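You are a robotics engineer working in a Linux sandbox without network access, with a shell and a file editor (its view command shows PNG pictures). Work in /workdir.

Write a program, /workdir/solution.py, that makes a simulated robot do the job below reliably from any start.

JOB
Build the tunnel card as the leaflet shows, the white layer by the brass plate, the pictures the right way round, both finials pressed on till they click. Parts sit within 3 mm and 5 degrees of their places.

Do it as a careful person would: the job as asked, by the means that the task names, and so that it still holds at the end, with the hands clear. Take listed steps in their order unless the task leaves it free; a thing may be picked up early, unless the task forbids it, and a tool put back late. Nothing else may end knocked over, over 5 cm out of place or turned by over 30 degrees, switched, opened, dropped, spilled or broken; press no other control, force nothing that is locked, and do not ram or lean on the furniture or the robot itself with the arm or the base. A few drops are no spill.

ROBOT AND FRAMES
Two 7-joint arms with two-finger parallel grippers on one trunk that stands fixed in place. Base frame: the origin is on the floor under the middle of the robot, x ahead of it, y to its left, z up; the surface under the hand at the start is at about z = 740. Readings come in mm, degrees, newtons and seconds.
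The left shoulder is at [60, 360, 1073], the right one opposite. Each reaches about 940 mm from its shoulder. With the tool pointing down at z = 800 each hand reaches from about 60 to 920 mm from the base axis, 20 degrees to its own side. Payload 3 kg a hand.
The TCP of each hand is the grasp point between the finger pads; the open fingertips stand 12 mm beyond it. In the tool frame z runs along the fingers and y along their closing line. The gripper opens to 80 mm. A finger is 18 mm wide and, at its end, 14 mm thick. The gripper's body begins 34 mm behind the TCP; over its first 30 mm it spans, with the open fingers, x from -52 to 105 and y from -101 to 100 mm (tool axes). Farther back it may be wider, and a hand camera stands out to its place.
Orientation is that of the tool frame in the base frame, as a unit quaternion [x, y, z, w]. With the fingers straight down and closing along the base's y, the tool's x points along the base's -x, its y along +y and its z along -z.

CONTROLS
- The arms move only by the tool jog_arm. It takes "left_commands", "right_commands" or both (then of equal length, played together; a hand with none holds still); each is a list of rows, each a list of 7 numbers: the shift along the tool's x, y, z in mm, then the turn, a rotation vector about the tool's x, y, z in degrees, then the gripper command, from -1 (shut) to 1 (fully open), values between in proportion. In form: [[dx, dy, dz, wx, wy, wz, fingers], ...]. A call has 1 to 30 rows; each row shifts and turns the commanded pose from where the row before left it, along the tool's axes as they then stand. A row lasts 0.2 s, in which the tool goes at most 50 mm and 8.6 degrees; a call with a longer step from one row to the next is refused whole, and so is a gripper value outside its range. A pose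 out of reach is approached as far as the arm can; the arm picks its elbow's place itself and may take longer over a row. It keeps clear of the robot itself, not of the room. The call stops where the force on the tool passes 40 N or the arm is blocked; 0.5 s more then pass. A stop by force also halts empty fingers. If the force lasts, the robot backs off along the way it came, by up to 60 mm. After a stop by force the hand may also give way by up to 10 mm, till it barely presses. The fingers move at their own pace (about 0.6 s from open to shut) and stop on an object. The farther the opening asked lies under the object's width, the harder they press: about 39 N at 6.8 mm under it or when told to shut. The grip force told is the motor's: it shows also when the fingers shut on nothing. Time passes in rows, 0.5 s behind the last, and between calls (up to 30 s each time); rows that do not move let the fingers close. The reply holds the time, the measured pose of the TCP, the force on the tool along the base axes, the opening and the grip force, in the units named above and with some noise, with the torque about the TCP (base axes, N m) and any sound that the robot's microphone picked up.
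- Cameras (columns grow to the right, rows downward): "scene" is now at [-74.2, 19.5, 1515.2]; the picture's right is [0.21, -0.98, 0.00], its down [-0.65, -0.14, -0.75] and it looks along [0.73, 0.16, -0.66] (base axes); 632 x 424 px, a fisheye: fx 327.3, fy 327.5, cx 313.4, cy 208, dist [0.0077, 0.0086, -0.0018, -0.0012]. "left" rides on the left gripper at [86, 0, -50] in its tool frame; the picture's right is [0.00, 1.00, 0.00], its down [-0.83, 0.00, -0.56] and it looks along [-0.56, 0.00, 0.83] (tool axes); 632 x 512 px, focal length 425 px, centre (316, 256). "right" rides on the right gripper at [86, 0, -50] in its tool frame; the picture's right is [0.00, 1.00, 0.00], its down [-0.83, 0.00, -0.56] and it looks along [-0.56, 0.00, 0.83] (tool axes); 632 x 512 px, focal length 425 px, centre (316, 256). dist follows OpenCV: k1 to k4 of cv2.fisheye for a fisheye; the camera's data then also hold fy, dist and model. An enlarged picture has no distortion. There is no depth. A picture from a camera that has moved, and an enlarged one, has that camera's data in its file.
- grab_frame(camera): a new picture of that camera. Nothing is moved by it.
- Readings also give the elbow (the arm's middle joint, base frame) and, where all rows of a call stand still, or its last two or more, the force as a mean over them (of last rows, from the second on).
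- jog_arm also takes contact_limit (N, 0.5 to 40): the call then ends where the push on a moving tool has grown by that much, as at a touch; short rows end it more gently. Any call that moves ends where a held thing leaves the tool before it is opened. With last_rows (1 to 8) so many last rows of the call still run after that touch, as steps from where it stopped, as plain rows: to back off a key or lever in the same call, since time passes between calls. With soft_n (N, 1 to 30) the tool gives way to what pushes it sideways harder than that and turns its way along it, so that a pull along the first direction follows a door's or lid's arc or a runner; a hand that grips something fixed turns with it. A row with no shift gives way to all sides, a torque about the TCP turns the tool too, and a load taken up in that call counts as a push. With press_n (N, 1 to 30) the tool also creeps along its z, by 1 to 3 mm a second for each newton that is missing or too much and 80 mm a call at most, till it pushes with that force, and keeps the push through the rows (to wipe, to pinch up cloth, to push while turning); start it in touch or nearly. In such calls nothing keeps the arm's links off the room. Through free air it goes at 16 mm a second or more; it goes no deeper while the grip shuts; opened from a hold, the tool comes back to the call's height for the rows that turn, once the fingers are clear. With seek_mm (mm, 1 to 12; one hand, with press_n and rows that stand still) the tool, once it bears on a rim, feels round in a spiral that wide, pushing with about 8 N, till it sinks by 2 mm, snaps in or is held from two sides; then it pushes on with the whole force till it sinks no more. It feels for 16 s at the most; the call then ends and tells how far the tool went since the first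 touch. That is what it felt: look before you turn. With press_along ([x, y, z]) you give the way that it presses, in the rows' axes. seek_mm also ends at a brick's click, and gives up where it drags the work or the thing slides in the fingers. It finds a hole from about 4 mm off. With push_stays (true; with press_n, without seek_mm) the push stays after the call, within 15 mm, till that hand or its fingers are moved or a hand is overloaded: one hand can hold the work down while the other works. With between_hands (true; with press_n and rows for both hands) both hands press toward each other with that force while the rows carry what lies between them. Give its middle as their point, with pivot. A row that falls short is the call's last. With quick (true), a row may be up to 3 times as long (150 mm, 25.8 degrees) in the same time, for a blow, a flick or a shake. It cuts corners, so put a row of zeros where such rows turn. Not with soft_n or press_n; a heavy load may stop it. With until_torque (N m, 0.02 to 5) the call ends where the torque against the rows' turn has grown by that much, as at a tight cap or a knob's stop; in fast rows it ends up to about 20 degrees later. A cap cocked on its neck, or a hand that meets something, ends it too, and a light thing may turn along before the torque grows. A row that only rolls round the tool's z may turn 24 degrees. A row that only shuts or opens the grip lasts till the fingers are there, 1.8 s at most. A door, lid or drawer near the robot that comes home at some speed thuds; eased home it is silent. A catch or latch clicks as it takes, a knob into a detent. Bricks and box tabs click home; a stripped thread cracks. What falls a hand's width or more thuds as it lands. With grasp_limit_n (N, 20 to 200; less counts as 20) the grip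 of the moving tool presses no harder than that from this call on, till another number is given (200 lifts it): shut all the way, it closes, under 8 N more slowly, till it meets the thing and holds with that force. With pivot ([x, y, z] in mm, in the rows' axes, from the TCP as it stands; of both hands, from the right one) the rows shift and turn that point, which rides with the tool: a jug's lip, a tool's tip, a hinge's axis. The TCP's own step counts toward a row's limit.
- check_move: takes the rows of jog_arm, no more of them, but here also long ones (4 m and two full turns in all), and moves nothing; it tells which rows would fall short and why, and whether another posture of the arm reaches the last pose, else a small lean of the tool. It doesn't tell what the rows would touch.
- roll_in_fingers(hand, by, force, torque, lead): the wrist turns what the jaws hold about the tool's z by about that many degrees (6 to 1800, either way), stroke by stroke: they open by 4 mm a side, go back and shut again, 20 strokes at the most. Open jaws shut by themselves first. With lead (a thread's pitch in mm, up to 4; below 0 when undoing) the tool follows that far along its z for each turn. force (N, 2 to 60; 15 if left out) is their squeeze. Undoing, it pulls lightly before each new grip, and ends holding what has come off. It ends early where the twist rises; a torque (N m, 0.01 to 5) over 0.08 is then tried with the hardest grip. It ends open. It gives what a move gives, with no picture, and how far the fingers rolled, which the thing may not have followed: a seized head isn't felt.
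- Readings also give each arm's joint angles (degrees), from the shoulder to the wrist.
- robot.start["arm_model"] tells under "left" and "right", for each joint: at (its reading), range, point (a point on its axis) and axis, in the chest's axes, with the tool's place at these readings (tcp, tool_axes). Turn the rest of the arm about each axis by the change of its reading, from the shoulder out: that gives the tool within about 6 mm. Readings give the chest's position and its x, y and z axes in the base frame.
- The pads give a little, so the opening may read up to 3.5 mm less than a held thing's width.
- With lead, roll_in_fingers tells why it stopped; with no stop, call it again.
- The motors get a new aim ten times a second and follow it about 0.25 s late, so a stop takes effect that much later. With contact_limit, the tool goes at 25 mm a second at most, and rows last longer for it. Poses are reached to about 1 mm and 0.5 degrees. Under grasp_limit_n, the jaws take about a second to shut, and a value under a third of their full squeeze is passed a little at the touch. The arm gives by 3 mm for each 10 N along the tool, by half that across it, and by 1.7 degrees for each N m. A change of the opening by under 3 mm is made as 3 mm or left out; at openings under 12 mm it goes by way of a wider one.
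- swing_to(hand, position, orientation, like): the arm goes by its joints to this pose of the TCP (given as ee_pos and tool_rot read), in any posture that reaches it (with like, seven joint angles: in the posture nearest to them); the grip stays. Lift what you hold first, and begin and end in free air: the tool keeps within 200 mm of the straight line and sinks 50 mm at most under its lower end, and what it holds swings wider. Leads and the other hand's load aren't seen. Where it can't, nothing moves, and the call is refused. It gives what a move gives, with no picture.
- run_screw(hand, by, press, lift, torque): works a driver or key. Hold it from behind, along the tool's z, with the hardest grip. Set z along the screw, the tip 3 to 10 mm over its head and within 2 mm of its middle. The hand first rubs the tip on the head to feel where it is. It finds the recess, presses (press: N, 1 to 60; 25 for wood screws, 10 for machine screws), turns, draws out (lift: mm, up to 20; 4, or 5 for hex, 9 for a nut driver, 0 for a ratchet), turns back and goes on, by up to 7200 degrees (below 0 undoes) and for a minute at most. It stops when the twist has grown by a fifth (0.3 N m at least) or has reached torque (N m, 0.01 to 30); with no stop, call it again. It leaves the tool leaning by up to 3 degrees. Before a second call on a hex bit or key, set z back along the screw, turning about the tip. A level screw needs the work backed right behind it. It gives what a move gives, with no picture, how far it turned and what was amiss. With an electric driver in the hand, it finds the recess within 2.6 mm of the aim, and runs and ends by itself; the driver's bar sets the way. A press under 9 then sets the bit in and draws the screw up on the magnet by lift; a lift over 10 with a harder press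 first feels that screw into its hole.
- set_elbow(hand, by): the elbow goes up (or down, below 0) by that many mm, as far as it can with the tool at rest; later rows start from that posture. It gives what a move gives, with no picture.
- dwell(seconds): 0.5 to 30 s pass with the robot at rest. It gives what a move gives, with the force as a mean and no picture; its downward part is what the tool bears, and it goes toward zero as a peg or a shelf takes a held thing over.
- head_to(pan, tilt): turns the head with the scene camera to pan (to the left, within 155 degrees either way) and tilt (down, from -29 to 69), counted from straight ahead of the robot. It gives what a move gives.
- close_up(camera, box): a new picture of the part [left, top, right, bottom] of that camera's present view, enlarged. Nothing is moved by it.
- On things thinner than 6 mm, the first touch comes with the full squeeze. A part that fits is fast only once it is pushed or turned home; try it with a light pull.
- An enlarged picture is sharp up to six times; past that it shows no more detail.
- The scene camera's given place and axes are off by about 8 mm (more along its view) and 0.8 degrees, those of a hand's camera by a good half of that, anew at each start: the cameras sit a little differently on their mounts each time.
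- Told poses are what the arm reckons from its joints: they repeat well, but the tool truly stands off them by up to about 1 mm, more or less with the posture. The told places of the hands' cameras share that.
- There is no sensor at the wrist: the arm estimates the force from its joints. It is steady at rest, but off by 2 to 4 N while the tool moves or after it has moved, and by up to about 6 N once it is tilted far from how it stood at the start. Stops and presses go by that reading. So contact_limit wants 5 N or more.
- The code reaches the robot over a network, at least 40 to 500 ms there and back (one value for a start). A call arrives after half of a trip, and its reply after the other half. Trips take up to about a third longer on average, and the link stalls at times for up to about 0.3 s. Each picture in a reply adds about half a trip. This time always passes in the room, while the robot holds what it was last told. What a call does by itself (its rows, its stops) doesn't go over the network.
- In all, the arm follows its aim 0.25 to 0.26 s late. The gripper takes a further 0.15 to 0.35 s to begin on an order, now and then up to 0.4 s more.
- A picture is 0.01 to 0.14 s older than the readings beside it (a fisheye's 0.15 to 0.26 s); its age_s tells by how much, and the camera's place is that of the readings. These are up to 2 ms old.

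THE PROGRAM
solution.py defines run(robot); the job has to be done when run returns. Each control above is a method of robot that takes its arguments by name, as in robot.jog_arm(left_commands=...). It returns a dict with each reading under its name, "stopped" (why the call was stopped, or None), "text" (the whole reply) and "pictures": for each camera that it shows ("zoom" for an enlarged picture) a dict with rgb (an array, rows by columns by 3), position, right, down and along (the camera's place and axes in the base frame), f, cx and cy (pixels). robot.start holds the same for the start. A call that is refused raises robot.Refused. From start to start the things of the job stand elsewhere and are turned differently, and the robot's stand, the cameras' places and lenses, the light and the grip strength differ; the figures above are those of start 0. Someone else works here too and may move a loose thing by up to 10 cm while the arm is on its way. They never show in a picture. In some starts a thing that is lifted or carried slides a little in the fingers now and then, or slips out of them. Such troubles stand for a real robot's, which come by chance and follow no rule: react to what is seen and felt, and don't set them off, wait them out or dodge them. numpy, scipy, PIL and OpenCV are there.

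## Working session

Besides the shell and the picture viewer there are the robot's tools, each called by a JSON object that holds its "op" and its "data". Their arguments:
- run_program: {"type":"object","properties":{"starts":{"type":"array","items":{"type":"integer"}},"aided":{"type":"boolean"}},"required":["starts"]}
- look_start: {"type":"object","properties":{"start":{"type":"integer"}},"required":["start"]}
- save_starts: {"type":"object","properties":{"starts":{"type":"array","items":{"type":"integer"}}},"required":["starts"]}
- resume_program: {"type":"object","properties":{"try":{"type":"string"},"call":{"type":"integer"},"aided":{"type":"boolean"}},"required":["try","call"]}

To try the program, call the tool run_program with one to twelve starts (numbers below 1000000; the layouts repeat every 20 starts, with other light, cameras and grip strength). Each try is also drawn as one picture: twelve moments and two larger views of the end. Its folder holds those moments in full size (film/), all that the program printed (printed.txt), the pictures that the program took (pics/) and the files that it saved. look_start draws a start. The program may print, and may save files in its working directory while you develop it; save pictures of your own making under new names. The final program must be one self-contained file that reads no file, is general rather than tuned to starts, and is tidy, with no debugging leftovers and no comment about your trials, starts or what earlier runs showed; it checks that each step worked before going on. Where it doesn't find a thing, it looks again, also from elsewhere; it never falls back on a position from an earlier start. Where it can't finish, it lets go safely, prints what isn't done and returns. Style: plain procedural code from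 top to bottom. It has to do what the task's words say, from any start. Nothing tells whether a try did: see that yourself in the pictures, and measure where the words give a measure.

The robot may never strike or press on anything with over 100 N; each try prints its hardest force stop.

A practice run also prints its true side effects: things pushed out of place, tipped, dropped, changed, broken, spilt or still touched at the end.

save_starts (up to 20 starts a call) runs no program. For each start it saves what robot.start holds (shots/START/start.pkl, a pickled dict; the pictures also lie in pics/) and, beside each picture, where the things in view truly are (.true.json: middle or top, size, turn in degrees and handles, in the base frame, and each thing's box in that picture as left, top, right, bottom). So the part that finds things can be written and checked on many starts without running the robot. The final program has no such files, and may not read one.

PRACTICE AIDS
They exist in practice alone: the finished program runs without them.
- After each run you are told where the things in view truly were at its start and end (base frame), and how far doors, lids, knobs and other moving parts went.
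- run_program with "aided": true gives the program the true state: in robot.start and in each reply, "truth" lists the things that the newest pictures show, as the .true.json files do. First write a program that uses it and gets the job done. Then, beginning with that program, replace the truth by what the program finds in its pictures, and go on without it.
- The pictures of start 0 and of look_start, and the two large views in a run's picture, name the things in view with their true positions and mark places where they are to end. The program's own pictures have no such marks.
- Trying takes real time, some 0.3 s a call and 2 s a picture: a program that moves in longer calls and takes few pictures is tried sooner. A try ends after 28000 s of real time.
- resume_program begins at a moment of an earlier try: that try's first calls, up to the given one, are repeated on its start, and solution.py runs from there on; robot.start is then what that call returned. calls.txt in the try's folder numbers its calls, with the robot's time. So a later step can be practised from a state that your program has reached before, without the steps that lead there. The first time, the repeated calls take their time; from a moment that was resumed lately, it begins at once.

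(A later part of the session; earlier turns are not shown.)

```bash
cd /workdir && ls && cat mk.sh && wc -l src/* && cat src/a_base.py
```

```text
__pycache__
eng.py
fit0.py
geo.py
lib0.py
mk.sh
mont.py
mot.py
off.py
pics
reach.py
runs
shots
show.py
solution.py
src
start0
sub.py
t1.py
t10.py
t11.py
t2.py
t3.py
t4.py
t5.py
t6.py
t7.py
t8.py
t9.py
v
#!/bin/bash
cd /workdir; if [ "$1" = final ]; then cat src/[a-y]_*.py > solution.py; else cat src/[a-y]_*.py src/z_dev.py $1 > solution.py; fi; python -m py_compile solution.py && wc -l solution.py
  180 src/a_base.py
  122 src/b_arm.py
  185 src/c_see.py
  144 src/d_find.py
  218 src/e_job.py
   14 src/r1.py
   48 src/r2.py
   68 src/z_dev.py
  979 total
"""Builds the tunnel card: two sides, six layers, the top bar and two finials on the plinth.

Lengths are in mm and angles in degrees. A pose is a 4 x 4 matrix in the base frame.
Each part is found by its colour and outline, and measured by fitting its edges to pictures.
"""
import itertools
import math
import types

import cv2
import numpy as np
from numpy.linalg import inv, norm
from scipy.ndimage import gaussian_filter1d, maximum_filter1d
from scipy.optimize import least_squares
from scipy.spatial.transform import Rotation

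TABLE = 740.0
CLEAR = TABLE + 145  # whatever travels stays above this height
SIGN = {'left': 1, 'right': -1}
OTHER = {'left': 'right', 'right': 'left'}
S = types.SimpleNamespace()  # all that is known of the robot and the parts


class Setback(Exception):
    """A step went wrong; the part has to be looked for and taken anew."""


# ---------------------------------------------------------------- poses

def frame(place=(0, 0, 0), turn=(0, 0, 0)):
    pose = np.eye(4)
    pose[:3, :3] = Rotation.from_rotvec(turn, degrees=True).as_matrix()
    pose[:3, 3] = place
    return pose


def twist(six):
    return frame(six[:3], six[3:])


def untwist(pose):
    return np.r_[pose[:3, 3], Rotation.from_matrix(pose[:3, :3]).as_rotvec(degrees=True)]


def apply(pose, points):
    return np.asarray(points, float) @ pose[:3, :3].T + pose[:3, 3]


def raised(pose, by):
    return frame((0, 0, by)) @ pose


def down(place, yaw=0, pitch=0):
    """A tool pose with the fingers down; a positive pitch lowers the camera's side."""
    return frame(place, (0, 0, yaw)) @ frame(turn=(0, 180 - pitch, 0))


def heading(vector):
    return math.degrees(math.atan2(vector[1], vector[0]))


def tilt(pose):
    return math.degrees(math.acos(np.clip(pose[2, 2], -1, 1)))


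def wrap(angle):
    return (angle + 180) % 360 - 180


# ---------------------------------------------------------------- shapes
# A shape has straight edges, boxes (x0, x1, y0, y1, z0, z1) that fill it, and round posts
# (x, y, outline of (radius, z) from the top down). Each part's origin is the middle of its top.

def shape(edges, boxes, posts=()):
    return {'edges': np.array(edges, float).reshape(-1, 2, 3), 'boxes': np.array(boxes, float), 'posts': list(posts)}


def loop(points):
    return [(points[i - 1], points[i]) for i in range(len(points))]


def rectangle(x0, x1, y0, y1, z):
    return loop([(x0, y0, z), (x1, y0, z), (x1, y1, z), (x0, y1, z)])


def box_edges(x0, x1, y0, y1, z0, z1):
    uprights = [((x, y, z0), (x, y, z1)) for x in (x0, x1) for y in (y0, y1)]
    return rectangle(x0, x1, y0, y1, z0) + rectangle(x0, x1, y0, y1, z1) + uprights


def prism(near, far):
    return loop(near) + loop(far) + list(zip(near, far))


def plinth_shape():
    body = (-73, 73, -52, 52, -18, 0)
    slots = rectangle(56.7, 66.7, -30.3, 30.3, 0) + rectangle(-66.7, -56.7, -30.3, 30.3, 0)
    return shape(box_edges(*body) + slots, [body])


def side_shape():
    """The grooves open toward +x."""
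    wall, tenon = (-5.5, 0.6, -46, 46, -88, 0), (-4.7, 4.7, -30, 30, -97.5, -88)
    edges, boxes = box_edges(*wall) + box_edges(*tenon), [wall, tenon]
    for rib in range(-42, 43, 14):
        y0, y1 = max(rib - 5.3, -46), min(rib + 5.3, 46)
        t0, t1 = max(rib - 3.1, -46), min(rib + 3.1, 46)
        boxes.append((0.6, 5.5, y0, y1, -88, -3.7))
        edges += [((5.5, t0, 0), (5.5, t1, 0)), ((5.5, y0, -88), (5.5, y1, -88))]
        for y, t in ((y0, t0), (y1, t1)):
            edges += [((0.6, t, 0), (5.5, t, 0)), ((5.5, t, 0), (5.5, y, -3.7)), ((5.5, y, -3.7), (5.5, y, -88))]
    pin = (-2.5, 0, [(1.5, 14), (2.5, 12), (2.5, 0)])
    return shape(edges, boxes + [(-4.2, -0.8, -1.7, 1.7, 0, 12)], [pin])


def layer_shape(skyline):
    """Seen from the front (-y), x runs to the right; the skyline is the window's lower rim."""
    rims = [[(-60, 0), (-60, -81), (-57, -84), (57, -84), (60, -81), (60, 0)]]
    boxes = [(-60, 60, -1.5, 1.5, -81, 0)]
    if skyline:
        rims.append([(50, -13), (-50, -13)] + skyline)
        boxes = [(-60, 60, -1.5, 1.5, -13, 0), (-60, -50, -1.5, 1.5, -81, 0), (50, 60, -1.5, 1.5, -81, 0)]
        boxes += [(a[0], b[0], -1.5, 1.5, -81, min(a[1], b[1])) for a, b in zip(skyline, skyline[1:])]
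    edges = []
    for rim in rims:
        edges += prism([(x, -1.5, z) for x, z in rim], [(x, 1.5, z) for x, z in rim])
    return shape(edges, boxes + [(-57, 57, -1.5, 1.5, -84, -81)])


def bar_shape():
    half = [(-73, -44), (-55, -44), (-55, -10), (55, -10), (55, -44), (73, -44)]
    rim = half + [(-x, -y) for x, y in half]
    edges = prism([(x, y, 0) for x, y in rim], [(x, y, -6) for x, y in rim])
    for x, z in itertools.product((-64, 64), (0, -6)):
        edges += loop([(x + 3.3 * math.cos(a), 3.3 * math.sin(a), z) for a in np.arange(10) * math.pi / 5])
    return shape(edges, [(-73, 73, -10, 10, -6, 0), (-73, -55, -44, 44, -6, 0), (55, 73, -44, 44, -6, 0)])


def hand_boxes(width):
    """The fingers, the gripper's body and the camera, in the tool frame."""
    w = width / 2
    return np.array([(-10.5, 10.5, w, w + 14, -8, 13), (-10.5, 10.5, -w - 14, -w, -8, 13),
                     (-12, 12, w, w + 26, -34, -8), (-12, 12, -w - 26, -w, -34, -8),
                     (-24, 24, -102, 102, -110, -34), (-52, -24, -16, 16, -75, -34), (60, 100, -22, 22, -90, -46)])


def corners(boxes):
    return np.array([c for b in boxes for c in itertools.product(b[0:2], b[2:4], b[4:6])])


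SKYLINES = {  # in the order of building, from the back groove to the front one
    'yellow layer': [],
    'purple layer': [(-50, -49), (8, -49), (18, -40), (28, -38), (31, -19), (35, -15), (39, -19), (42, -38), (50, -37)],
    'red layer': [(-50, -58), (-42, -58), (-40, -48), (-22, -17), (-8, -47), (-6, -58), (50, -58)],
    'blue layer': [(-50, -63), (-36, -56), (-31, -64), (-12, -57), (-7, -65), (14, -55), (19, -64), (40, -54), (50, -62)],
    'green layer': [(-50, -53), (-44, -68), (-39, -59), (-33, -70), (20, -72), (32, -68), (37, -57), (42, -67), (50, -46)],
    'white layer': [(-50, -74), (50, -74)],
}
FINIAL = shape([], [(-5.5, 5.5, -5.5, 5.5, -15, -1)], [(0, 0, [(6.5, 0), (8, -3), (8, -13.5)])])
SHAPES = {'plinth': plinth_shape(), 'first side': side_shape(), 'second side': side_shape(),
          **{name: layer_shape(skyline) for name, skyline in SKYLINES.items()},
          'top bar': bar_shape(), 'first finial': FINIAL, 'second finial': FINIAL}
# Where each part belongs, in the plinth's frame; the brass plate is on the plinth's -y face.
PLACES = {'plinth': frame(), 'first side': frame((-61.6, 0, 88)), 'second side': frame((61.6, 0, 88), (0, 0, 180)),
          **{name: frame((0, 35 - 14 * i, 84)) for i, name in enumerate(SKYLINES)},
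          'top bar': frame((0, 0, 94)), 'first finial': frame((-64, 0, 109)), 'second finial': frame((64, 0, 109))}


STANDS_ON = {'plinth': 2, 'side': 11, 'layer': 9, 'bar': 17.5, 'finial': 5}  # a laid-out part's foot over the table


def kind(name):
    return name.split()[-1]


def centre(name):
    points = corners(SHAPES[name]['boxes'])
    return (points.min(0) + points.max(0)) / 2
```

```bash
cd /workdir && cat src/b_arm.py src/c_see.py
```

```text
# ---------------------------------------------------------------- the arms

def tool(hand):
    pose = frame(S.reply[hand + '_ee_pos'])
    pose[:3, :3] = Rotation.from_quat(S.reply[hand + '_tool_rot']).as_matrix()
    return pose


def width(hand):
    return S.reply[hand + '_width']


def shoulder(hand):
    return np.add(S.robot.start['chest position'], S.robot.start['arm_model'][hand]['point'][0])


def arm_state(hand, pose):
    """The reach that the arm has to spare at this tool pose, and the angle of its last joint."""
    x, y, z = apply(inv(pose), shoulder(hand))
    spare = 719 - math.hypot(math.hypot(x, y) - 88, z + 207)
    return spare, wrap(SIGN[hand] * heading((x, y)) + 45) - 45


def strain(hand, pose):
    """0 for an easy tool pose; it grows toward the end of the arm's reach and of the wrist's range."""
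    spare, roll = arm_state(hand, pose)
    return max(0, 30 - spare) ** 2 / 60 + 100 * (spare < 3) + max(0, abs(roll + 45) - 150) / 5


def jog(hand, rows, **options):
    """Plays the rows; returns why they stopped short, or None."""
    for i in range(0, len(rows), 30):
        commands = [[*map(float, row), S.grip[hand]] for row in rows[i:i + 30]]
        S.reply = S.robot.jog_arm(**{hand + '_commands': commands}, **options)
        if S.reply['stopped']:
            S.aim[hand] = tool(hand)
            return S.reply['stopped']
        for row in rows[i:i + 30]:
            S.aim[hand] = S.aim[hand] @ twist(row)
    return None


def follow(hand, poses, step=40, **options):
    """Moves the tool through the poses in straight lines."""
    rows, now = [], tool(hand)
    for pose in poses:
        d = untwist(inv(now) @ pose)
        n = math.ceil(max(norm(d[:3]) / step, norm(d[3:]) / 8))
        rows += [np.r_[Rotation.from_rotvec(-d[3:] * i / n, degrees=True).apply(d[:3]), d[3:]] / n for i in range(n)]
        now = pose
    return jog(hand, rows + [np.zeros(6)], **options)


def move(hand, poses, step=40, **options):
    """Like follow, for a way that ought to be free."""
    why = follow(hand, poses, step, **options)
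    if why:
        raise Setback(f'the {hand} arm stopped: {why}')


def fingers(hand, opening):
    S.grip[hand] = opening / 40 - 1
    jog(hand, np.zeros((4, 6)))


def above_all(hand, pose):
    """The pose, raised till the hand and its load clear everything on the table."""
    points = corners(hand_boxes(width(hand)))
    if S.held[hand]:
        points = np.vstack([points, apply(S.hold[hand], corners(SHAPES[S.held[hand]]['boxes']))])
    return raised(pose, max(0, CLEAR - apply(pose, points)[:, 2].min()))


def travel(hand, goal):
    """Goes up, across and down to the goal, turning the way round that the wrist allows."""
    if not S.parked[OTHER[hand]] and not S.together:
        park(OTHER[hand])
    S.parked[hand] = False
    cross_over(hand, goal)


def cross_over(hand, goal):
    start = tool(hand)
    turn = Rotation.from_matrix(goal[:3, :3] @ start[:3, :3].T)
    spin = wrap(2 * heading(turn.as_quat()[[3, 2]]))
    lean = (Rotation.from_euler('z', -spin, degrees=True) * turn).as_rotvec(degrees=True)
    if abs(spin) > 25:
        wanted = SIGN[hand] * (arm_state(hand, goal)[1] - S.reply[hand + '_joint angles'][6])
        spin += 360 * round((wanted - spin) / 360)
    shift = goal[:3, 3] - start[:3, 3]
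    n = math.ceil(max(norm(shift) / 36, math.hypot(spin, norm(lean)) / 7.5, 1))
    poses = []
    for s in np.linspace(0, 1, n + 1):
        pose = frame(turn=(0, 0, spin * s)) @ frame(turn=lean * s) @ start
        pose[:3, 3] = start[:3, 3] + shift * s
        poses.append(above_all(hand, pose))
    move(hand, poses + [goal])


def park(hand):
    """Takes the hand out to its own side and gives the arm its plain posture back."""
    home = down((520, SIGN[hand] * 500, TABLE + 300))
    cross_over(hand, home)
    if abs(S.reply[hand + '_joint angles'][2]) > 25:
        S.reply = S.robot.swing_to(hand=hand, position=home[:3, 3].tolist(), orientation=[0, 1, 0, 0],
                                   like=[-17, -5, 0, 130, 0, 55, -17])
        S.aim[hand] = home
    S.parked[hand] = True


def clash(pose, opening, solids):
    """How much of the hand would, at this tool pose, lie within 3 mm of the solids or under the table."""
    axes = [[np.linspace(b[i], b[i + 1], 2 + int((b[i + 1] - b[i]) / 8)) for i in (0, 2, 4)] for b in hand_boxes(opening)]
    points = apply(pose, np.vstack([np.stack(np.meshgrid(*a), -1).reshape(-1, 3) for a in axes]))
    points = points[points[:, 2] < CLEAR]
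    hit = points[:, 2] < TABLE
    for place, boxes in solids:
        p = apply(inv(place), points)[:, None]
        hit |= ((p > boxes[:, 0::2] - 3) & (p < boxes[:, 1::2] + 3)).all(2).any(1)
    return int(hit.sum())


# ---------------------------------------------------------------- pictures and edge fits

MOUNT = frame((86, 0, -50), (0, -34.2, 0)) @ frame(turn=(0, 0, 90))  # a hand's camera in the tool frame


def eye_pose(target, distance, yaw, elevation):
    """The tool pose whose camera faces the target, looking along that yaw and so steeply down."""
    pose = down((0, 0, 0), yaw, 55.8 - elevation)
    eye = pose @ MOUNT
    pose[:3, 3] = target - distance * eye[:3, 2] - eye[:3, 3]
    return pose


def aim_camera(hand, target, distance, yaw, elevation):
    """Goes to that viewpoint, or to the nearest one that suits the arm; yaw counts from the arm's direction."""
    outward = heading(np.subtract(target, shoulder(hand)))
    options = [(eye_pose(target, distance + far, outward + yaw * (1 - back), elevation - low), back * 4 + low / 8 + far / 30)
               for back in (0, 0.3, 0.6) for low in (0, 10, 20) for far in (0, 40, 80)]
    travel(hand, min(options, key=lambda o: strain(hand, o[0]) + o[1] + above_all(hand, o[0])[2, 3] - o[0][2, 3])[0])


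def picture(hand, points=None):
    """A view from the hand's camera, enlarged on the points if there are any."""
    if points is None:
        shot = S.robot.grab_frame(camera=hand)['pictures'][hand]
    else:
        whole = {'eye': tool(hand) @ MOUNT @ S.mount_error[hand], 'f': 425, 'centre': np.array([316, 256])}
        uv = np.clip(pixels(whole, points), 0, (632, 512))
        half = whole['centre'] * np.clip(((np.ptp(uv, axis=0) * 1.1 + 24) / (632, 512)).max(), 1 / 6, 1)
        middle = np.clip((uv.min(0) + uv.max(0)) / 2, half, (632, 512) - half)
        box = np.rint(np.r_[middle - half, middle + half]).astype(int).tolist()
        shot = S.robot.close_up(camera=hand, box=box)['pictures']['zoom']
    told = frame(shot['position'])
    told[:3, :3] = Rotation.from_matrix(np.column_stack([shot['right'], shot['down'], shot['along']])).as_matrix()
    return {'hand': hand, 'told': told, 'eye': told @ S.mount_error[hand], 'f': shot['f'],
            'centre': np.array([shot['cx'], shot['cy']]), 'fingers': (tool(hand), hand_boxes(width(hand))[:5]),
            'image': cv2.GaussianBlur(shot['rgb'].astype(np.float32), (0, 0), 0.7)}


def pixels(view, points):
    d = apply(inv(view['eye']), points)
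    return view['centre'] + view['f'] * d[..., :2] / np.maximum(d[..., 2:], 1)


def sample(image, uv):
    """The image's values at these pixel places; uv has three axes."""
    uv = (uv - 0.5).astype(np.float32)
    return cv2.remap(image, uv[..., 0], uv[..., 1], cv2.INTER_LINEAR, borderMode=cv2.BORDER_REPLICATE)


def solids(skip=()):
    """The poses and boxes of all parts whose place is known."""
    return [(pose, SHAPES[name]['boxes']) for name, pose in S.pose.items() if name not in skip]


def in_sight(view, points, blockers):
    """Which of the points lie in the picture with nothing in front of them."""
    uv = pixels(view, points)
    seen = ((uv > 3) & (uv < np.array(view['image'].shape[1::-1]) - 3)).all(1)
    for pose, boxes in [*blockers, view['fingers']]:
        eye = apply(inv(pose), view['eye'][:3, 3])
        rays = apply(inv(pose), points[seen])[:, None] - eye + 1e-9
        t0, t1 = (boxes[:, 0::2] + 0.05 - eye) / rays, (boxes[:, 1::2] - 0.05 - eye) / rays
        enter, leave = np.minimum(t0, t1).max(2), np.maximum(t0, t1).min(2)
        seen[seen] = ~((enter < leave) & (enter < 1) & (leave > 0)).any(1)
    return seen


def post_edges(post, eye):
    """The outline and the rims of a round post, as they show from the eye."""
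    x, y, outline = post
    facing = math.atan2(eye[1] - y, eye[0] - x)
    angles = facing + np.linspace(-0.5, 1.5, 17) * math.pi
    rings = [np.column_stack([x + r * np.cos(angles), y + r * np.sin(angles), np.full(17, z)]) for r, z in outline]
    edges = [(a[i], b[i]) for a, b in zip(rings, rings[1:]) for i in (0, 8)]
    for ring, whole in ((rings[0], eye[2] > outline[0][1]), (rings[-1], eye[2] < outline[-1][1])):
        edges += list(zip(ring[:16 if whole else 8], ring[1:]))
    return np.array(edges)


def visible_pieces(view, poses, blockers):
    """The parts' edges that show in the view, cut into short pieces (base frame)."""
    edges = []
    for name, pose in poses.items():
        eye = apply(inv(pose), view['eye'][:3, 3])
        edges += [apply(pose, e) for e in (SHAPES[name]['edges'], *(post_edges(p, eye) for p in SHAPES[name]['posts']))]
    edges = np.vstack(edges)
    uv, length = pixels(view, edges), norm(edges[:, 1] - edges[:, 0], axis=1)
    counts = np.ceil(np.minimum(norm(uv[:, 1] - uv[:, 0], axis=1) / 28, length / 1.5)).astype(int)
    which = np.repeat(np.arange(len(edges)), counts)
    number = np.arange(len(which)) - np.repeat(np.cumsum(counts) - counts, counts)
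    along = (number[:, None] + (0.1, 0.9)) / counts[which, None]
    pieces = edges[which, :1] + (edges[which, 1:] - edges[which, :1]) * along[..., None]
    uv = pixels(view, pieces)
    own = [(pose, SHAPES[name]['boxes']) for name, pose in poses.items()]
    seen = in_sight(view, pieces.reshape(-1, 3), own + blockers).reshape(-1, 2).all(1)
    return pieces[seen & (norm(uv[:, 1] - uv[:, 0], axis=1) > 2.5)]


def edge_profiles(view, pieces, offsets):
    """For each piece: its middle and normal in the picture, and how strong an edge is at each offset across it."""
    ends = pixels(view, pieces)
    run = ends[:, 1] - ends[:, 0]
    normals = run[:, ::-1] * (-1, 1) / (norm(run, axis=1, keepdims=True) + 1e-9)
    across = normals[:, None] * np.pad(offsets, 2, 'reflect', reflect_type='odd')[:, None]
    colours = sum(sample(view['image'], (ends[:, 0] + run * t)[:, None] + across) for t in np.linspace(0, 1, 7)) / 7
    contrast = norm(colours[:, 4:] - colours[:, :-4], axis=2) / ((colours[:, 4:] + colours[:, :-4]).mean(2) / 2 + 25)
    return ends.mean(1), normals, contrast


def nearest_edges(view, pieces, reach):
    """For each piece: the nearest edge point in the picture, the normal, and a weight that is 0 if there is none."""
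    offsets = np.arange(-reach, reach + 0.1, 0.5)
    middles, normals, c = edge_profiles(view, pieces, offsets)
    peak = (c[:, 1:-1] >= c[:, :-2]) & (c[:, 1:-1] > c[:, 2:]) & (c[:, 1:-1] > 0.035)
    weights = peak * c[:, 1:-1] / (c[:, 1:-1] + 0.15)
    i, k = np.arange(len(c)), (weights * np.exp(-2 * (offsets[1:-1] / reach) ** 2)).argmax(1)
    left, top, right = c[i, k], c[i, k + 1], c[i, k + 2]
    offset = offsets[k + 1] + np.clip(0.25 * (left - right) / np.minimum(left - 2 * top + right, -1e-6), -0.5, 0.5)
    return middles + normals * offset[:, None], normals, weights[i, k]


def best_change(x, step, slopes, strength, offsets):
    """Random search, ever finer, for the change of x that lays most pieces on edges."""
    rng, best = np.random.default_rng(0), np.zeros((1, 6))
    pitch = offsets[1] - offsets[0]
    spread = norm(slopes, axis=1).mean() / pitch
    while True:
        size = max(1, int(step * spread / 4))
        blurred = gaussian_filter1d(maximum_filter1d(strength, size, axis=1), size / 2, axis=1)
        tries = np.vstack([best, best[rng.integers(len(best), size=3000)] + step * rng.normal(size=(3000, 6))])
        k = np.clip(np.rint((tries @ slopes.T - offsets[0]) / pitch).astype(int), 0, len(offsets) - 1)
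        score = blurred[np.arange(len(slopes)), k].mean(1) - 0.002 * ((x + tries) ** 2).sum(1)
        best = tries[np.argsort(-score)[:40]]
        if step * spread < 1.2:
            return best[0]
        step *= 0.6


def fit(view, poses, sigma, about):
    """Moves the parts together till their edges match the view.

    sigma tells how far they may be off along and round the axes of the frame `about`.
    Returns the motion and the share of their edges that the picture then bears out.
    """
    blockers, x = solids(skip=poses), np.zeros(6)

    def motion(x):
        return about @ twist(x * sigma) @ inv(about)

    for step, reach in ((1.3, 3), (0.6, 3), (0.3, 3), (0, 6), (0, 3), (0, 3)):
        pieces = visible_pieces(view, {name: motion(x) @ pose for name, pose in poses.items()}, blockers)
        if len(pieces) < 8:
            return np.eye(4), 0.0
        points, normals, weights = nearest_edges(view, pieces, reach)
        middles = pixels(view, pieces).mean(1)
        nudged = [pixels(view, apply(motion(x + 0.01 * d) @ inv(motion(x)), pieces)).mean(1) for d in np.eye(6)]
        slopes = ((np.array(nudged) - middles) * normals).sum(2).T / 0.01
        if step:
            offsets = np.arange(-120, 121) * max(0.5, step * norm(slopes, axis=1).mean() / 50)
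            contrast = edge_profiles(view, pieces, offsets)[2]
            x = x + best_change(x, step, slopes, contrast / (contrast + 0.15), offsets)
            continue
        gaps = ((points - middles) * normals).sum(1)
        for _ in range(4):
            trust = weights / (1 + (4 * gaps / reach) ** 2) * min(1, 40 / len(gaps))
            change = np.linalg.solve(slopes.T * trust @ slopes + np.eye(6), slopes.T * trust @ gaps - x)
            x, gaps = x + change, gaps - slopes @ change
    return motion(x), float(np.mean((weights > 0) & (np.abs(gaps) < 1.5)))


def outline(names):
    return np.vstack([apply(S.pose[name], corners(SHAPES[name]['boxes'])) for name in names])


def measure(view, names, sigma, about=None):
    """Corrects the poses of these parts by the view; tells whether it shows them there."""
    poses = {name: S.pose[name] for name in names}
    motion, share = fit(view, poses, sigma, poses[names[0]] if about is None else about)
    if share < 0.45:
        return False
    S.pose.update({name: motion @ pose for name, pose in poses.items()})
    return True
```

```bash
cd /workdir && cat src/d_find.py src/e_job.py
```

```text
# ---------------------------------------------------------------- searching for a part

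# Colours against the table's, as logarithms (brightness, red over green, green over blue): mean and spread.
COLOURS = {'plinth': ((-0.35, 0.04, -0.18), (0.35, 0.09, 0.13)), 'bar': ((-0.38, 0.06, -0.16), (0.3, 0.08, 0.12)),
           'side': ((-0.45, 0.11, 0.05), (0.45, 0.08, 0.16)), 'finial': ((-0.55, -0.5, -1.2), (0.6, 0.2, 0.3)),
           'yellow': ((-0.7, 0, 1.5), (0.6, 0.4, 0.65)), 'purple': ((-0.6, 0.22, -1.05), (0.6, 0.2, 0.35)),
           'red': ((-0.95, 1.1, 0.1), (0.7, 0.35, 0.35)), 'blue': ((-0.8, -0.65, -1.15), (0.7, 0.35, 0.4)),
           'green': ((-0.8, -0.85, 0.4), (0.7, 0.35, 0.35)), 'white': ((0.1, -0.19, -0.42), (0.45, 0.1, 0.16))}
BENCH = np.array([(300, -520, TABLE), (930, 460, TABLE + 120)])  # the room in which parts are looked for


def likeness(view, name):
    """For each pixel, how well it has the part's colour."""
    logs = np.log(view['image'] + 8)
    some = logs[::4, ::4].reshape(-1, 3)
    logs -= np.median(some[some[:, 0] - some[:, 2] >= np.median(some[:, 0] - some[:, 2])], axis=0)
    tint = np.dstack([logs.mean(2), logs[..., 0] - logs[..., 1], logs[..., 1] - logs[..., 2]])
    mean, spread = COLOURS.get(kind(name)) or COLOURS[name.split()[0]]
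    return np.exp(-0.5 * (((tint - mean) / spread) ** 2).sum(2)).astype(np.float32)


def edge_maps(view):
    """How clear an edge each pixel shows, for eight directions; the edges of known parts are left out."""
    gx, gy = (cv2.Sobel(view['image'], -1, *order) / 4 for order in ((1, 0), (0, 1)))
    level = view['image'].mean(2) + 25
    unknown = np.ones(level.shape, np.uint8)
    if S.pose:
        for a, b in pixels(view, visible_pieces(view, S.pose, [])).astype(int):
            cv2.line(unknown, a, b, 0, 4)
    maps = []
    for angle in np.arange(8) * math.pi / 8:
        c, s = math.cos(angle), math.sin(angle)
        contrast = (norm(gy * c - gx * s, axis=2) - 0.7 * norm(gx * c + gy * s, axis=2)) / level
        maps.append(np.clip((contrast - 0.04) / 0.12, 0, 1) * unknown)
    return np.dstack(maps).astype(np.float32)


def probes(name, rng):
    """Points inside the part, and for each octant that an eye may be in, pieces of the edges that it sees."""
    boxes = SHAPES[name]['boxes']
    size = boxes[:, 1::2] - boxes[:, 0::2]
    which = rng.choice(len(boxes), 32, p=size.prod(1) / size.prod(1).sum())
    inside = boxes[which, 0::2] + size[which] * rng.uniform(0.15, 0.85, (32, 3))
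    pieces = []
    for signs in itertools.product((-1, 1), repeat=3):
        along = -np.array(signs) / math.sqrt(3)
        eye = frame(centre(name) - 400 * along, Rotation.align_vectors([along], [(0, 0, 1)])[0].as_rotvec(degrees=True))
        view = {'eye': eye, 'f': 1400, 'centre': 400, 'image': np.empty((800, 800, 0)), 'fingers': (eye, np.zeros((0, 6)))}
        seen = visible_pieces(view, {name: np.eye(4)}, [])
        pieces.append(seen[np.linspace(0, len(seen) - 1, 56).astype(int)])
    return inside - centre(name), np.array(pieces) - centre(name)


def look_up(view, image, turns, places, points):
    """The image under the points of many trial poses; with pairs of points, in the channel of their direction."""
    eye = inv(view['eye']).astype(np.float32)
    d = points.astype(np.float32) @ (eye[:3, :3] @ turns.astype(np.float32)).transpose(0, 2, 1)
    d += apply(eye, places).astype(np.float32)[:, None]
    uv = d[..., :2] * (np.float32(view['f']) / np.maximum(d[..., 2:], 1)) + view['centre'].astype(np.float32)
    channel = 0
    if image.ndim == 3:
        run, uv = uv[:, 1::2] - uv[:, 0::2], (uv[:, 1::2] + uv[:, 0::2]) / 2
        channel = np.rint(np.arctan2(run[..., 1], run[..., 0]) * (8 / math.pi)).astype(int) % 8
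    u, v = uv[..., 0].astype(int), uv[..., 1].astype(int)
    shown = (u > 0) & (v > 0) & (u < image.shape[1]) & (v < image.shape[0])
    return (np.atleast_3d(image)[v * shown, u * shown, channel] * shown).sum(1), shown.sum(1)


def mean_over(readings, least):
    """The mean of what look_up read in several views, counting at least so many points."""
    total, count = np.sum(readings, axis=0)
    return total / np.maximum(count, least)


def guesses(name, views, anyhow):
    """Poses in which the part might be, best first: standing as it was laid out, or lying anyhow."""
    rng = np.random.default_rng(0)
    inside, pieces = probes(name, rng)
    box = corners(SHAPES[name]['boxes']) - centre(name)
    box = corners([np.column_stack([box.min(0), box.max(0)]).ravel()])
    radius = norm(box[0])
    colours, edges = [likeness(view, name) for view in views], [edge_maps(view) for view in views]

    def colour_score(turns, places, points, blur):
        return mean_over([look_up(view, cv2.GaussianBlur(c, (0, 0), blur), turns, places, points)
                          for view, c in zip(views, colours)], len(points) * min(2, len(views)))

    def edge_score(turns, places, reach):
        readings, disc = [], cv2.getStructuringElement(cv2.MORPH_ELLIPSE, (reach * 2 - 1,) * 2)
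        for view, e in zip(views, edges):
            e = cv2.GaussianBlur(cv2.dilate(e, disc), (0, 0), reach / 2)
            e -= 0.7 * cv2.blur(e.mean(2), (25, 25))[..., None]
            octant = (np.einsum('nij,ni->nj', turns, view['eye'][:3, 3] - places) > 0) @ (4, 2, 1)
            readings.append(look_up(view, e, turns, places, pieces.reshape(8, -1, 3)[octant]))
        return mean_over(readings, pieces.shape[1] * min(2, len(views)))

    def settle(turns, places):
        """Lifts the trial poses out of the table; a standing part has its known height."""
        lowest = (turns[:, 2] @ box.T).min(1)
        places[:, 2] = np.maximum(places[:, 2], TABLE - lowest) if anyhow else TABLE + STANDS_ON[kind(name)] - lowest
        return places

    n = 100000
    places = rng.uniform(*BENCH, (n, 3))
    if not anyhow:
        places = settle(np.eye(3)[None], places)
    weight = colour_score(np.eye(3)[None].repeat(n, 0), places, np.zeros((1, 3)), radius / 4) ** 2 + 1e-9
    places = places[rng.choice(n, n, p=weight / weight.sum())] + rng.normal(size=(n, 3)) * radius / 8
    turns = Rotation.from_euler('z', rng.uniform(0, 360, (n, 1)), degrees=True).as_matrix()
    if anyhow:
        square = Rotation.create_group('O')[rng.integers(24, size=n)]
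        askew = Rotation.from_rotvec(rng.normal(size=(n, 3)) * rng.choice((0, 0.15, 0.6), (n, 1)))
        turns = turns @ (square * askew).as_matrix()
        places[:, 2] -= 120 * (rng.random(n) < 0.4)
    places = settle(turns, places)
    best = np.argsort(-colour_score(turns, places, inside[:12], 4))[:n // 4]
    turns, places = turns[best], places[best]
    for reach in (8, 6, 5, 4, 3, 2, 2):
        if reach < 8:
            fresh = (np.arange(len(places) * 40) % 40 > 0)[:, None]
            change = rng.normal(size=(len(fresh), 6)) * fresh * reach * rng.uniform(0.3, 1.1, (len(fresh), 1))
            change[:, 3:] *= np.array((anyhow, anyhow, 1)) / max(radius, 30)
            turns = Rotation.from_rotvec(change[:, 3:]).as_matrix() @ turns.repeat(40, 0)
            places = settle(turns, places.repeat(40, 0) + change[:, :3])
        score = edge_score(turns, places, reach) + 0.7 * colour_score(turns, places, inside, reach / 2)
        order = np.argsort(-score)
        cells = np.rint(np.hstack([places / 16, turns[:, 0] * 2, turns[:, 2] * 2]))[order]
        best = order[np.sort(np.unique(cells, axis=0, return_index=True)[1])[:reach * 30]]
        turns, places, score = turns[best], places[best], score[best]
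    found = []
    for turn, place, sc in zip(turns, places, score):
        if all(norm(place - apply(other, centre(name))) > radius / 3 for other, _ in found):
            found.append((frame(place, Rotation.from_matrix(turn).as_rotvec(degrees=True)) @ frame(-centre(name)), sc))
    return found


def survey():
    for hand in SIGN:
        for x in (560, 720):
            travel(hand, eye_pose((x, SIGN[hand] * 170 - 20, TABLE + 30), 450, 0, 60))
            picture(hand)
    from_truth()


# ---------------------------------------------------------------- the plinth and the cameras

def calibrate(hand):
    """Finds how the hand's camera really sits, from views of the plinth from several sides."""
    sightings = []
    for yaw, elevation, distance in ((-80, 52, 200), (-30, 42, 330), (25, 68, 190), (80, 52, 300)):
        aim_camera(hand, S.pose['plinth'][:3, 3], distance, yaw, elevation)
        view = picture(hand, outline(['plinth']) * 1.15 - 0.15 * S.pose['plinth'][:3, 3])
        motion, share = fit(view, {'plinth': S.pose['plinth']}, (7, 7, 4, 0.5, 0.5, 3), S.pose['plinth'])
        if share < 0.45:
            raise Setback('the plinth is not where it was')
        seen = motion @ S.pose['plinth']
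        pieces = visible_pieces(view, {'plinth': seen}, solids(skip=['plinth']))
        sightings.append((view, apply(inv(seen), pieces.mean(1)), *nearest_edges(view, pieces, 3)))

    def plinth_at(x):
        return frame((*seen[:2, 3] + x[:2], TABLE + 20), (0, 0, heading(seen[:2, 0]) + x[2]))

    def residuals(x):
        """x: the plinth's place, the mount's error, and a small error of the arm in each view."""
        out = [x[3:9] / (5, 5, 5, 0.6, 0.6, 0.6)]
        for (view, model, points, normals, weights), wobble in zip(sightings, x[9:].reshape(-1, 6)):
            uv = pixels({**view, 'eye': view['told'] @ twist(x[3:9] + wobble)}, apply(plinth_at(x), model))
            out += [((uv - points) * normals).sum(1) * np.sqrt(weights) / 0.5, wobble / (0.3, 0.3, 0.3, 0.06, 0.06, 0.06)]
        return np.concatenate(out)

    x = least_squares(residuals, np.zeros(9 + 6 * len(sightings))).x
    x = least_squares(residuals, x, loss='soft_l1').x
    print('calib', hand, x[:9].round(2), x[9:].reshape(-1, 6).round(2))
    if np.abs(x[9:].reshape(-1, 6)[:, :3]).max() > 1.5:
        raise Setback('the views of the plinth disagree')
    S.mount_error[hand], S.pose['plinth'] = twist(x[3:9]), plinth_at(x)
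    return [{**view, 'eye': view['told'] @ S.mount_error[hand]} for view, *_ in sightings]


def face_the_plate(views):
    """Turns the plinth's frame so that the brass plate is on its -y face."""
    evidence = []
    for view, y in itertools.product(views, (-52, 52)):
        eye = apply(inv(S.pose['plinth']), view['eye'][:3, 3])
        spots = apply(S.pose['plinth'], [(x, y, -9) for x in (-12, -4, 4, 12, -45, -35, 35, 45)])
        if eye[1] / y > 1.8 and in_sight(view, spots, solids()).all():
            red = sample(view['image'], pixels(view, spots)[None])[0, :, 0]
            shines = np.median(red[:4]) / np.median(red[4:])
            print('plate', y, round(shines, 2))
            evidence.append(np.clip(shines - 1.4, -0.4, 0.8) * np.sign(y))
    if abs(sum(evidence)) < 0.25:
        raise Setback('the brass plate was not made out')
    if sum(evidence) > 0:
        S.pose['plinth'] = S.pose['plinth'] @ frame(turn=(0, 0, 180))


# ---------------------------------------------------------------- taking and placing

#            opening, width when held, how far the part goes in, last stretch moved by feel
HANDLING = {'side': (30, 11, 11), 'layer': (30, 3, 84), 'bar': (40, 20, 14), 'finial': (28, 16, 8)}


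def grips(name):
    """The ways to hold the part: the tool's pose in the part's frame, and a cost."""
    if kind(name) == 'side':
        return [(down((0, 0, -6), yaw, pitch), abs(pitch) / 5) for yaw in (90, -90) for pitch in (0, 10, -10, 20, -20, 30, -30)]
    if kind(name) == 'layer':
        return [(down((0, 0, -3 + abs(pitch) / 6), yaw, pitch), abs(pitch) / 4) for yaw in (0, 180) for pitch in (0, 15, -15)]
    if kind(name) == 'bar':
        return [(down((x, 0, 4), yaw, pitch), abs(x) / 10 + abs(pitch) / 4)
                for yaw in (0, 180) for x in (0, 20, -20) for pitch in (0, 15, -15)]
    return [(down((0, 0, 0.5), yaw), 0) for yaw in range(0, 360, 15)]


def goals(name):
    """The poses that are right for the part on the card."""
    turns = {'bar': (0, 180), 'finial': range(0, 360, 30)}.get(kind(name), (0,))
    return [S.pose['plinth'] @ PLACES[name] @ frame(turn=(0, 0, turn)) for turn in turns]


def best_goal(hand, name, grip):
    """The goal that is easiest to reach with this grip, and its cost."""
    def cost(goal):
        at = goal @ grip
        return max(strain(hand, at), strain(hand, raised(at, 110))) + max(0, at[0, 0]) * max(0, at[0, 3] - 700) / 30
    goal = min(goals(name), key=cost)
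    return goal, cost(goal)


def plan(name):
    """Chooses the hand and the grip that suit both the part's present place and its goal."""
    opening, others, options = HANDLING[kind(name)][0], solids(skip=[name]), []
    leans = (0, 3, -3, 5, -5, 7, -7) if kind(name) == 'layer' else (0,)
    for hand, (grip, cost), lean in itertools.product(SIGN, grips(name), leans):
        at = leaning(name, lean) @ grip
        cost += abs(lean) * 1.5 + 3 * S.parked[hand] + max(0, at[0, 0]) * max(0, at[0, 3] - 700) / 30
        cost += max(strain(hand, at), strain(hand, frame(-30 * at[:3, 2]) @ at)) + best_goal(hand, name, grip)[1]
        options.append((cost, hand, grip, lean))
    options.sort(key=lambda option: option[0])
    cost, hand, grip, lean = min(options[:30], key=lambda o: o[0] + 20 * clash(leaning(name, o[3]) @ o[2], opening, others))
    print('plan', name, round(cost, 1), hand, untwist(grip).round(), lean)
    return hand, grip, lean


def leaning(name, lean):
    """The part's pose; for a layer, as it stands once the jaws have given it this lean about its foot."""
    pose = S.pose[name]
    if kind(name) != 'layer':
        return pose
    return frame(apply(pose, (0, 0, -84)), (0, 0, heading(pose[:2, 0]))) @ frame(turn=(lean, 0, 0)) @ frame((0, 0, 84))


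def inspect(hand, name):
    """Measures a loose part closely from two sides."""
    rough = {'layer': (5, 5, 1, 2, 0.3, 3), 'finial': (5, 5, 5, 0, 0, 0)}.get(kind(name), (5, 5, 1, 0.3, 0.3, 3))
    for yaw, sigma in ((-25, rough), (25, np.multiply(rough, 0.4))):
        points = outline([name])
        middle = (points.min(0) + points.max(0)) / 2
        aim_camera(hand, middle, 250, yaw, 56)
        if not measure(picture(hand, points), [name], sigma):
            raise Setback(f'the {name} is not where it was')


def check_hold(hand, view=None):
    """Measures how the part sits in the fingers."""
    name = S.held[hand]
    S.pose[name] = tool(hand) @ S.hold[hand]
    if abs(width(hand) - HANDLING[kind(name)][1] + 1) > 2.2:
        raise Setback(f'the {name} is not in the fingers')
    view = view or picture(hand, outline([name]))
    if not measure(view, [name], (2, 0.5, 2, 0.5, 2, 0.5), tool(hand)):
        raise Setback(f'the {name} does not sit in the fingers as it should')
    S.hold[hand] = inv(tool(hand)) @ S.pose[name]


def take(hand, name, grip, lean):
    fingers(hand, HANDLING[kind(name)][0])
    travel(hand, leaning(name, lean) @ frame((0, 0, 40)) @ grip)
    sigma = (1.5, 1.5, 1.5, 0, 0, 0) if kind(name) == 'finial' else (1.5, 1.5, 0.7, 0.7, 0.3, 0.7)
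    if not measure(picture(hand, outline([name])), [name], sigma):
        raise Setback(f'the {name} is not where it was')
    part = leaning(name, lean)
    move(hand, [part @ frame((0, 0, 22)) @ grip])
    move(hand, [part @ grip], 5, contact_limit=8)
    fingers(hand, 0)
    S.held[hand], S.hold[hand] = name, inv(grip)
    print('  width', width(hand))
    move(hand, [frame(25 * part[:3, 2]) @ tool(hand)], 8)
    check_hold(hand)


def check_card(view):
    if not measure(view, S.built, (2, 2, 0.4, 0.1, 0.1, 1.5)):
        raise Setback('the card is not where it was')


def lower(hand, goal, height, step, limit):
    """Lowers the held part by feel till it is so far above its goal; returns how far above that it stopped."""
    aim = raised(goal, height) @ inv(S.hold[hand])
    follow(hand, [aim], step, contact_limit=limit)
    return tool(hand)[2, 3] - aim[2, 3]


def put(hand, name):
    opening, held, depth = HANDLING[kind(name)]
    goal = best_goal(hand, name, inv(S.hold[hand]))[0]
    on_card = inv(S.pose['plinth']) @ goal
    travel(hand, raised(goal, depth + 25) @ inv(S.hold[hand]))
    S.pose[name] = tool(hand) @ S.hold[hand]
    view = picture(hand, outline(S.built + [name]))
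    check_hold(hand, view)
    check_card(view)
    goal = S.pose['plinth'] @ on_card
    for height in (depth + 4,):
        move(hand, [raised(goal, height) @ inv(S.hold[hand])], 6)
        print('  hover', untwist(inv(raised(goal, height)) @ tool(hand) @ S.hold[hand]).round(2))
    if kind(name) == 'layer':
        tips = apply(inv(goal) @ raised(goal, 0) @ inv(S.hold[hand]), corners(hand_boxes(opening)[:2]))[:, 2].min()
        short = lower(hand, goal, 1.5 - tips, 4, 8)
    elif kind(name) == 'finial':
        short = lower(hand, goal, -1, 2, 8)
        print('  short', short, S.reply['text'])
        jog(hand, np.zeros((12, 6)), press_n=25, press_along=(-tool(hand)[2, :3]).tolist())
        print('  pressed', untwist(inv(goal) @ tool(hand) @ S.hold[hand]).round(2), S.reply['text'])
        short = 0
    else:
        short = lower(hand, goal, -1, 2, 6) - 1
    print('  short', round(short, 1), S.reply['stopped'], S.reply[hand + '_contact_force'])
    if short > 2:
        raise Setback(f'the {name} did not go in')
    fingers(hand, held + 10)
    S.held[hand] = None
    S.pose[name] = goal
    move(hand, [raised(tool(hand), 70)], 20)
    view = picture(hand, outline(S.built + [name]))
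    check_card(view)
    goal = S.pose[name] = S.pose['plinth'] @ on_card
    if not measure(view, [name], (0.7, 0.7, 3, 0.5, 0.5, 0.5)):
        raise Setback(f'the {name} is not seen in its place')
    print('  placed', name, untwist(inv(goal) @ S.pose[name]).round(2))
    S.pose[name] = goal
    S.built.append(name)


def run(robot):
    S.robot, S.reply = robot, robot.start
    S.grip = {hand: 1.0 for hand in SIGN}
    S.parked = {hand: False for hand in SIGN}
    S.held = {hand: None for hand in SIGN}
    S.mount_error = {hand: np.eye(4) for hand in SIGN}
    S.aim = {hand: tool(hand) for hand in SIGN}
    S.hold, S.pose, S.built, S.together = {}, {}, ['plinth'], False
    survey()
    face_the_plate(calibrate('left') + calibrate('right'))
    for name in list(PLACES)[1:]:
        hand = plan(name)[0]
        inspect(hand, name)
        hand, grip, lean = plan(name)
        take(hand, name, grip, lean)
        put(hand, name)
    for hand in SIGN:
        park(hand)
```

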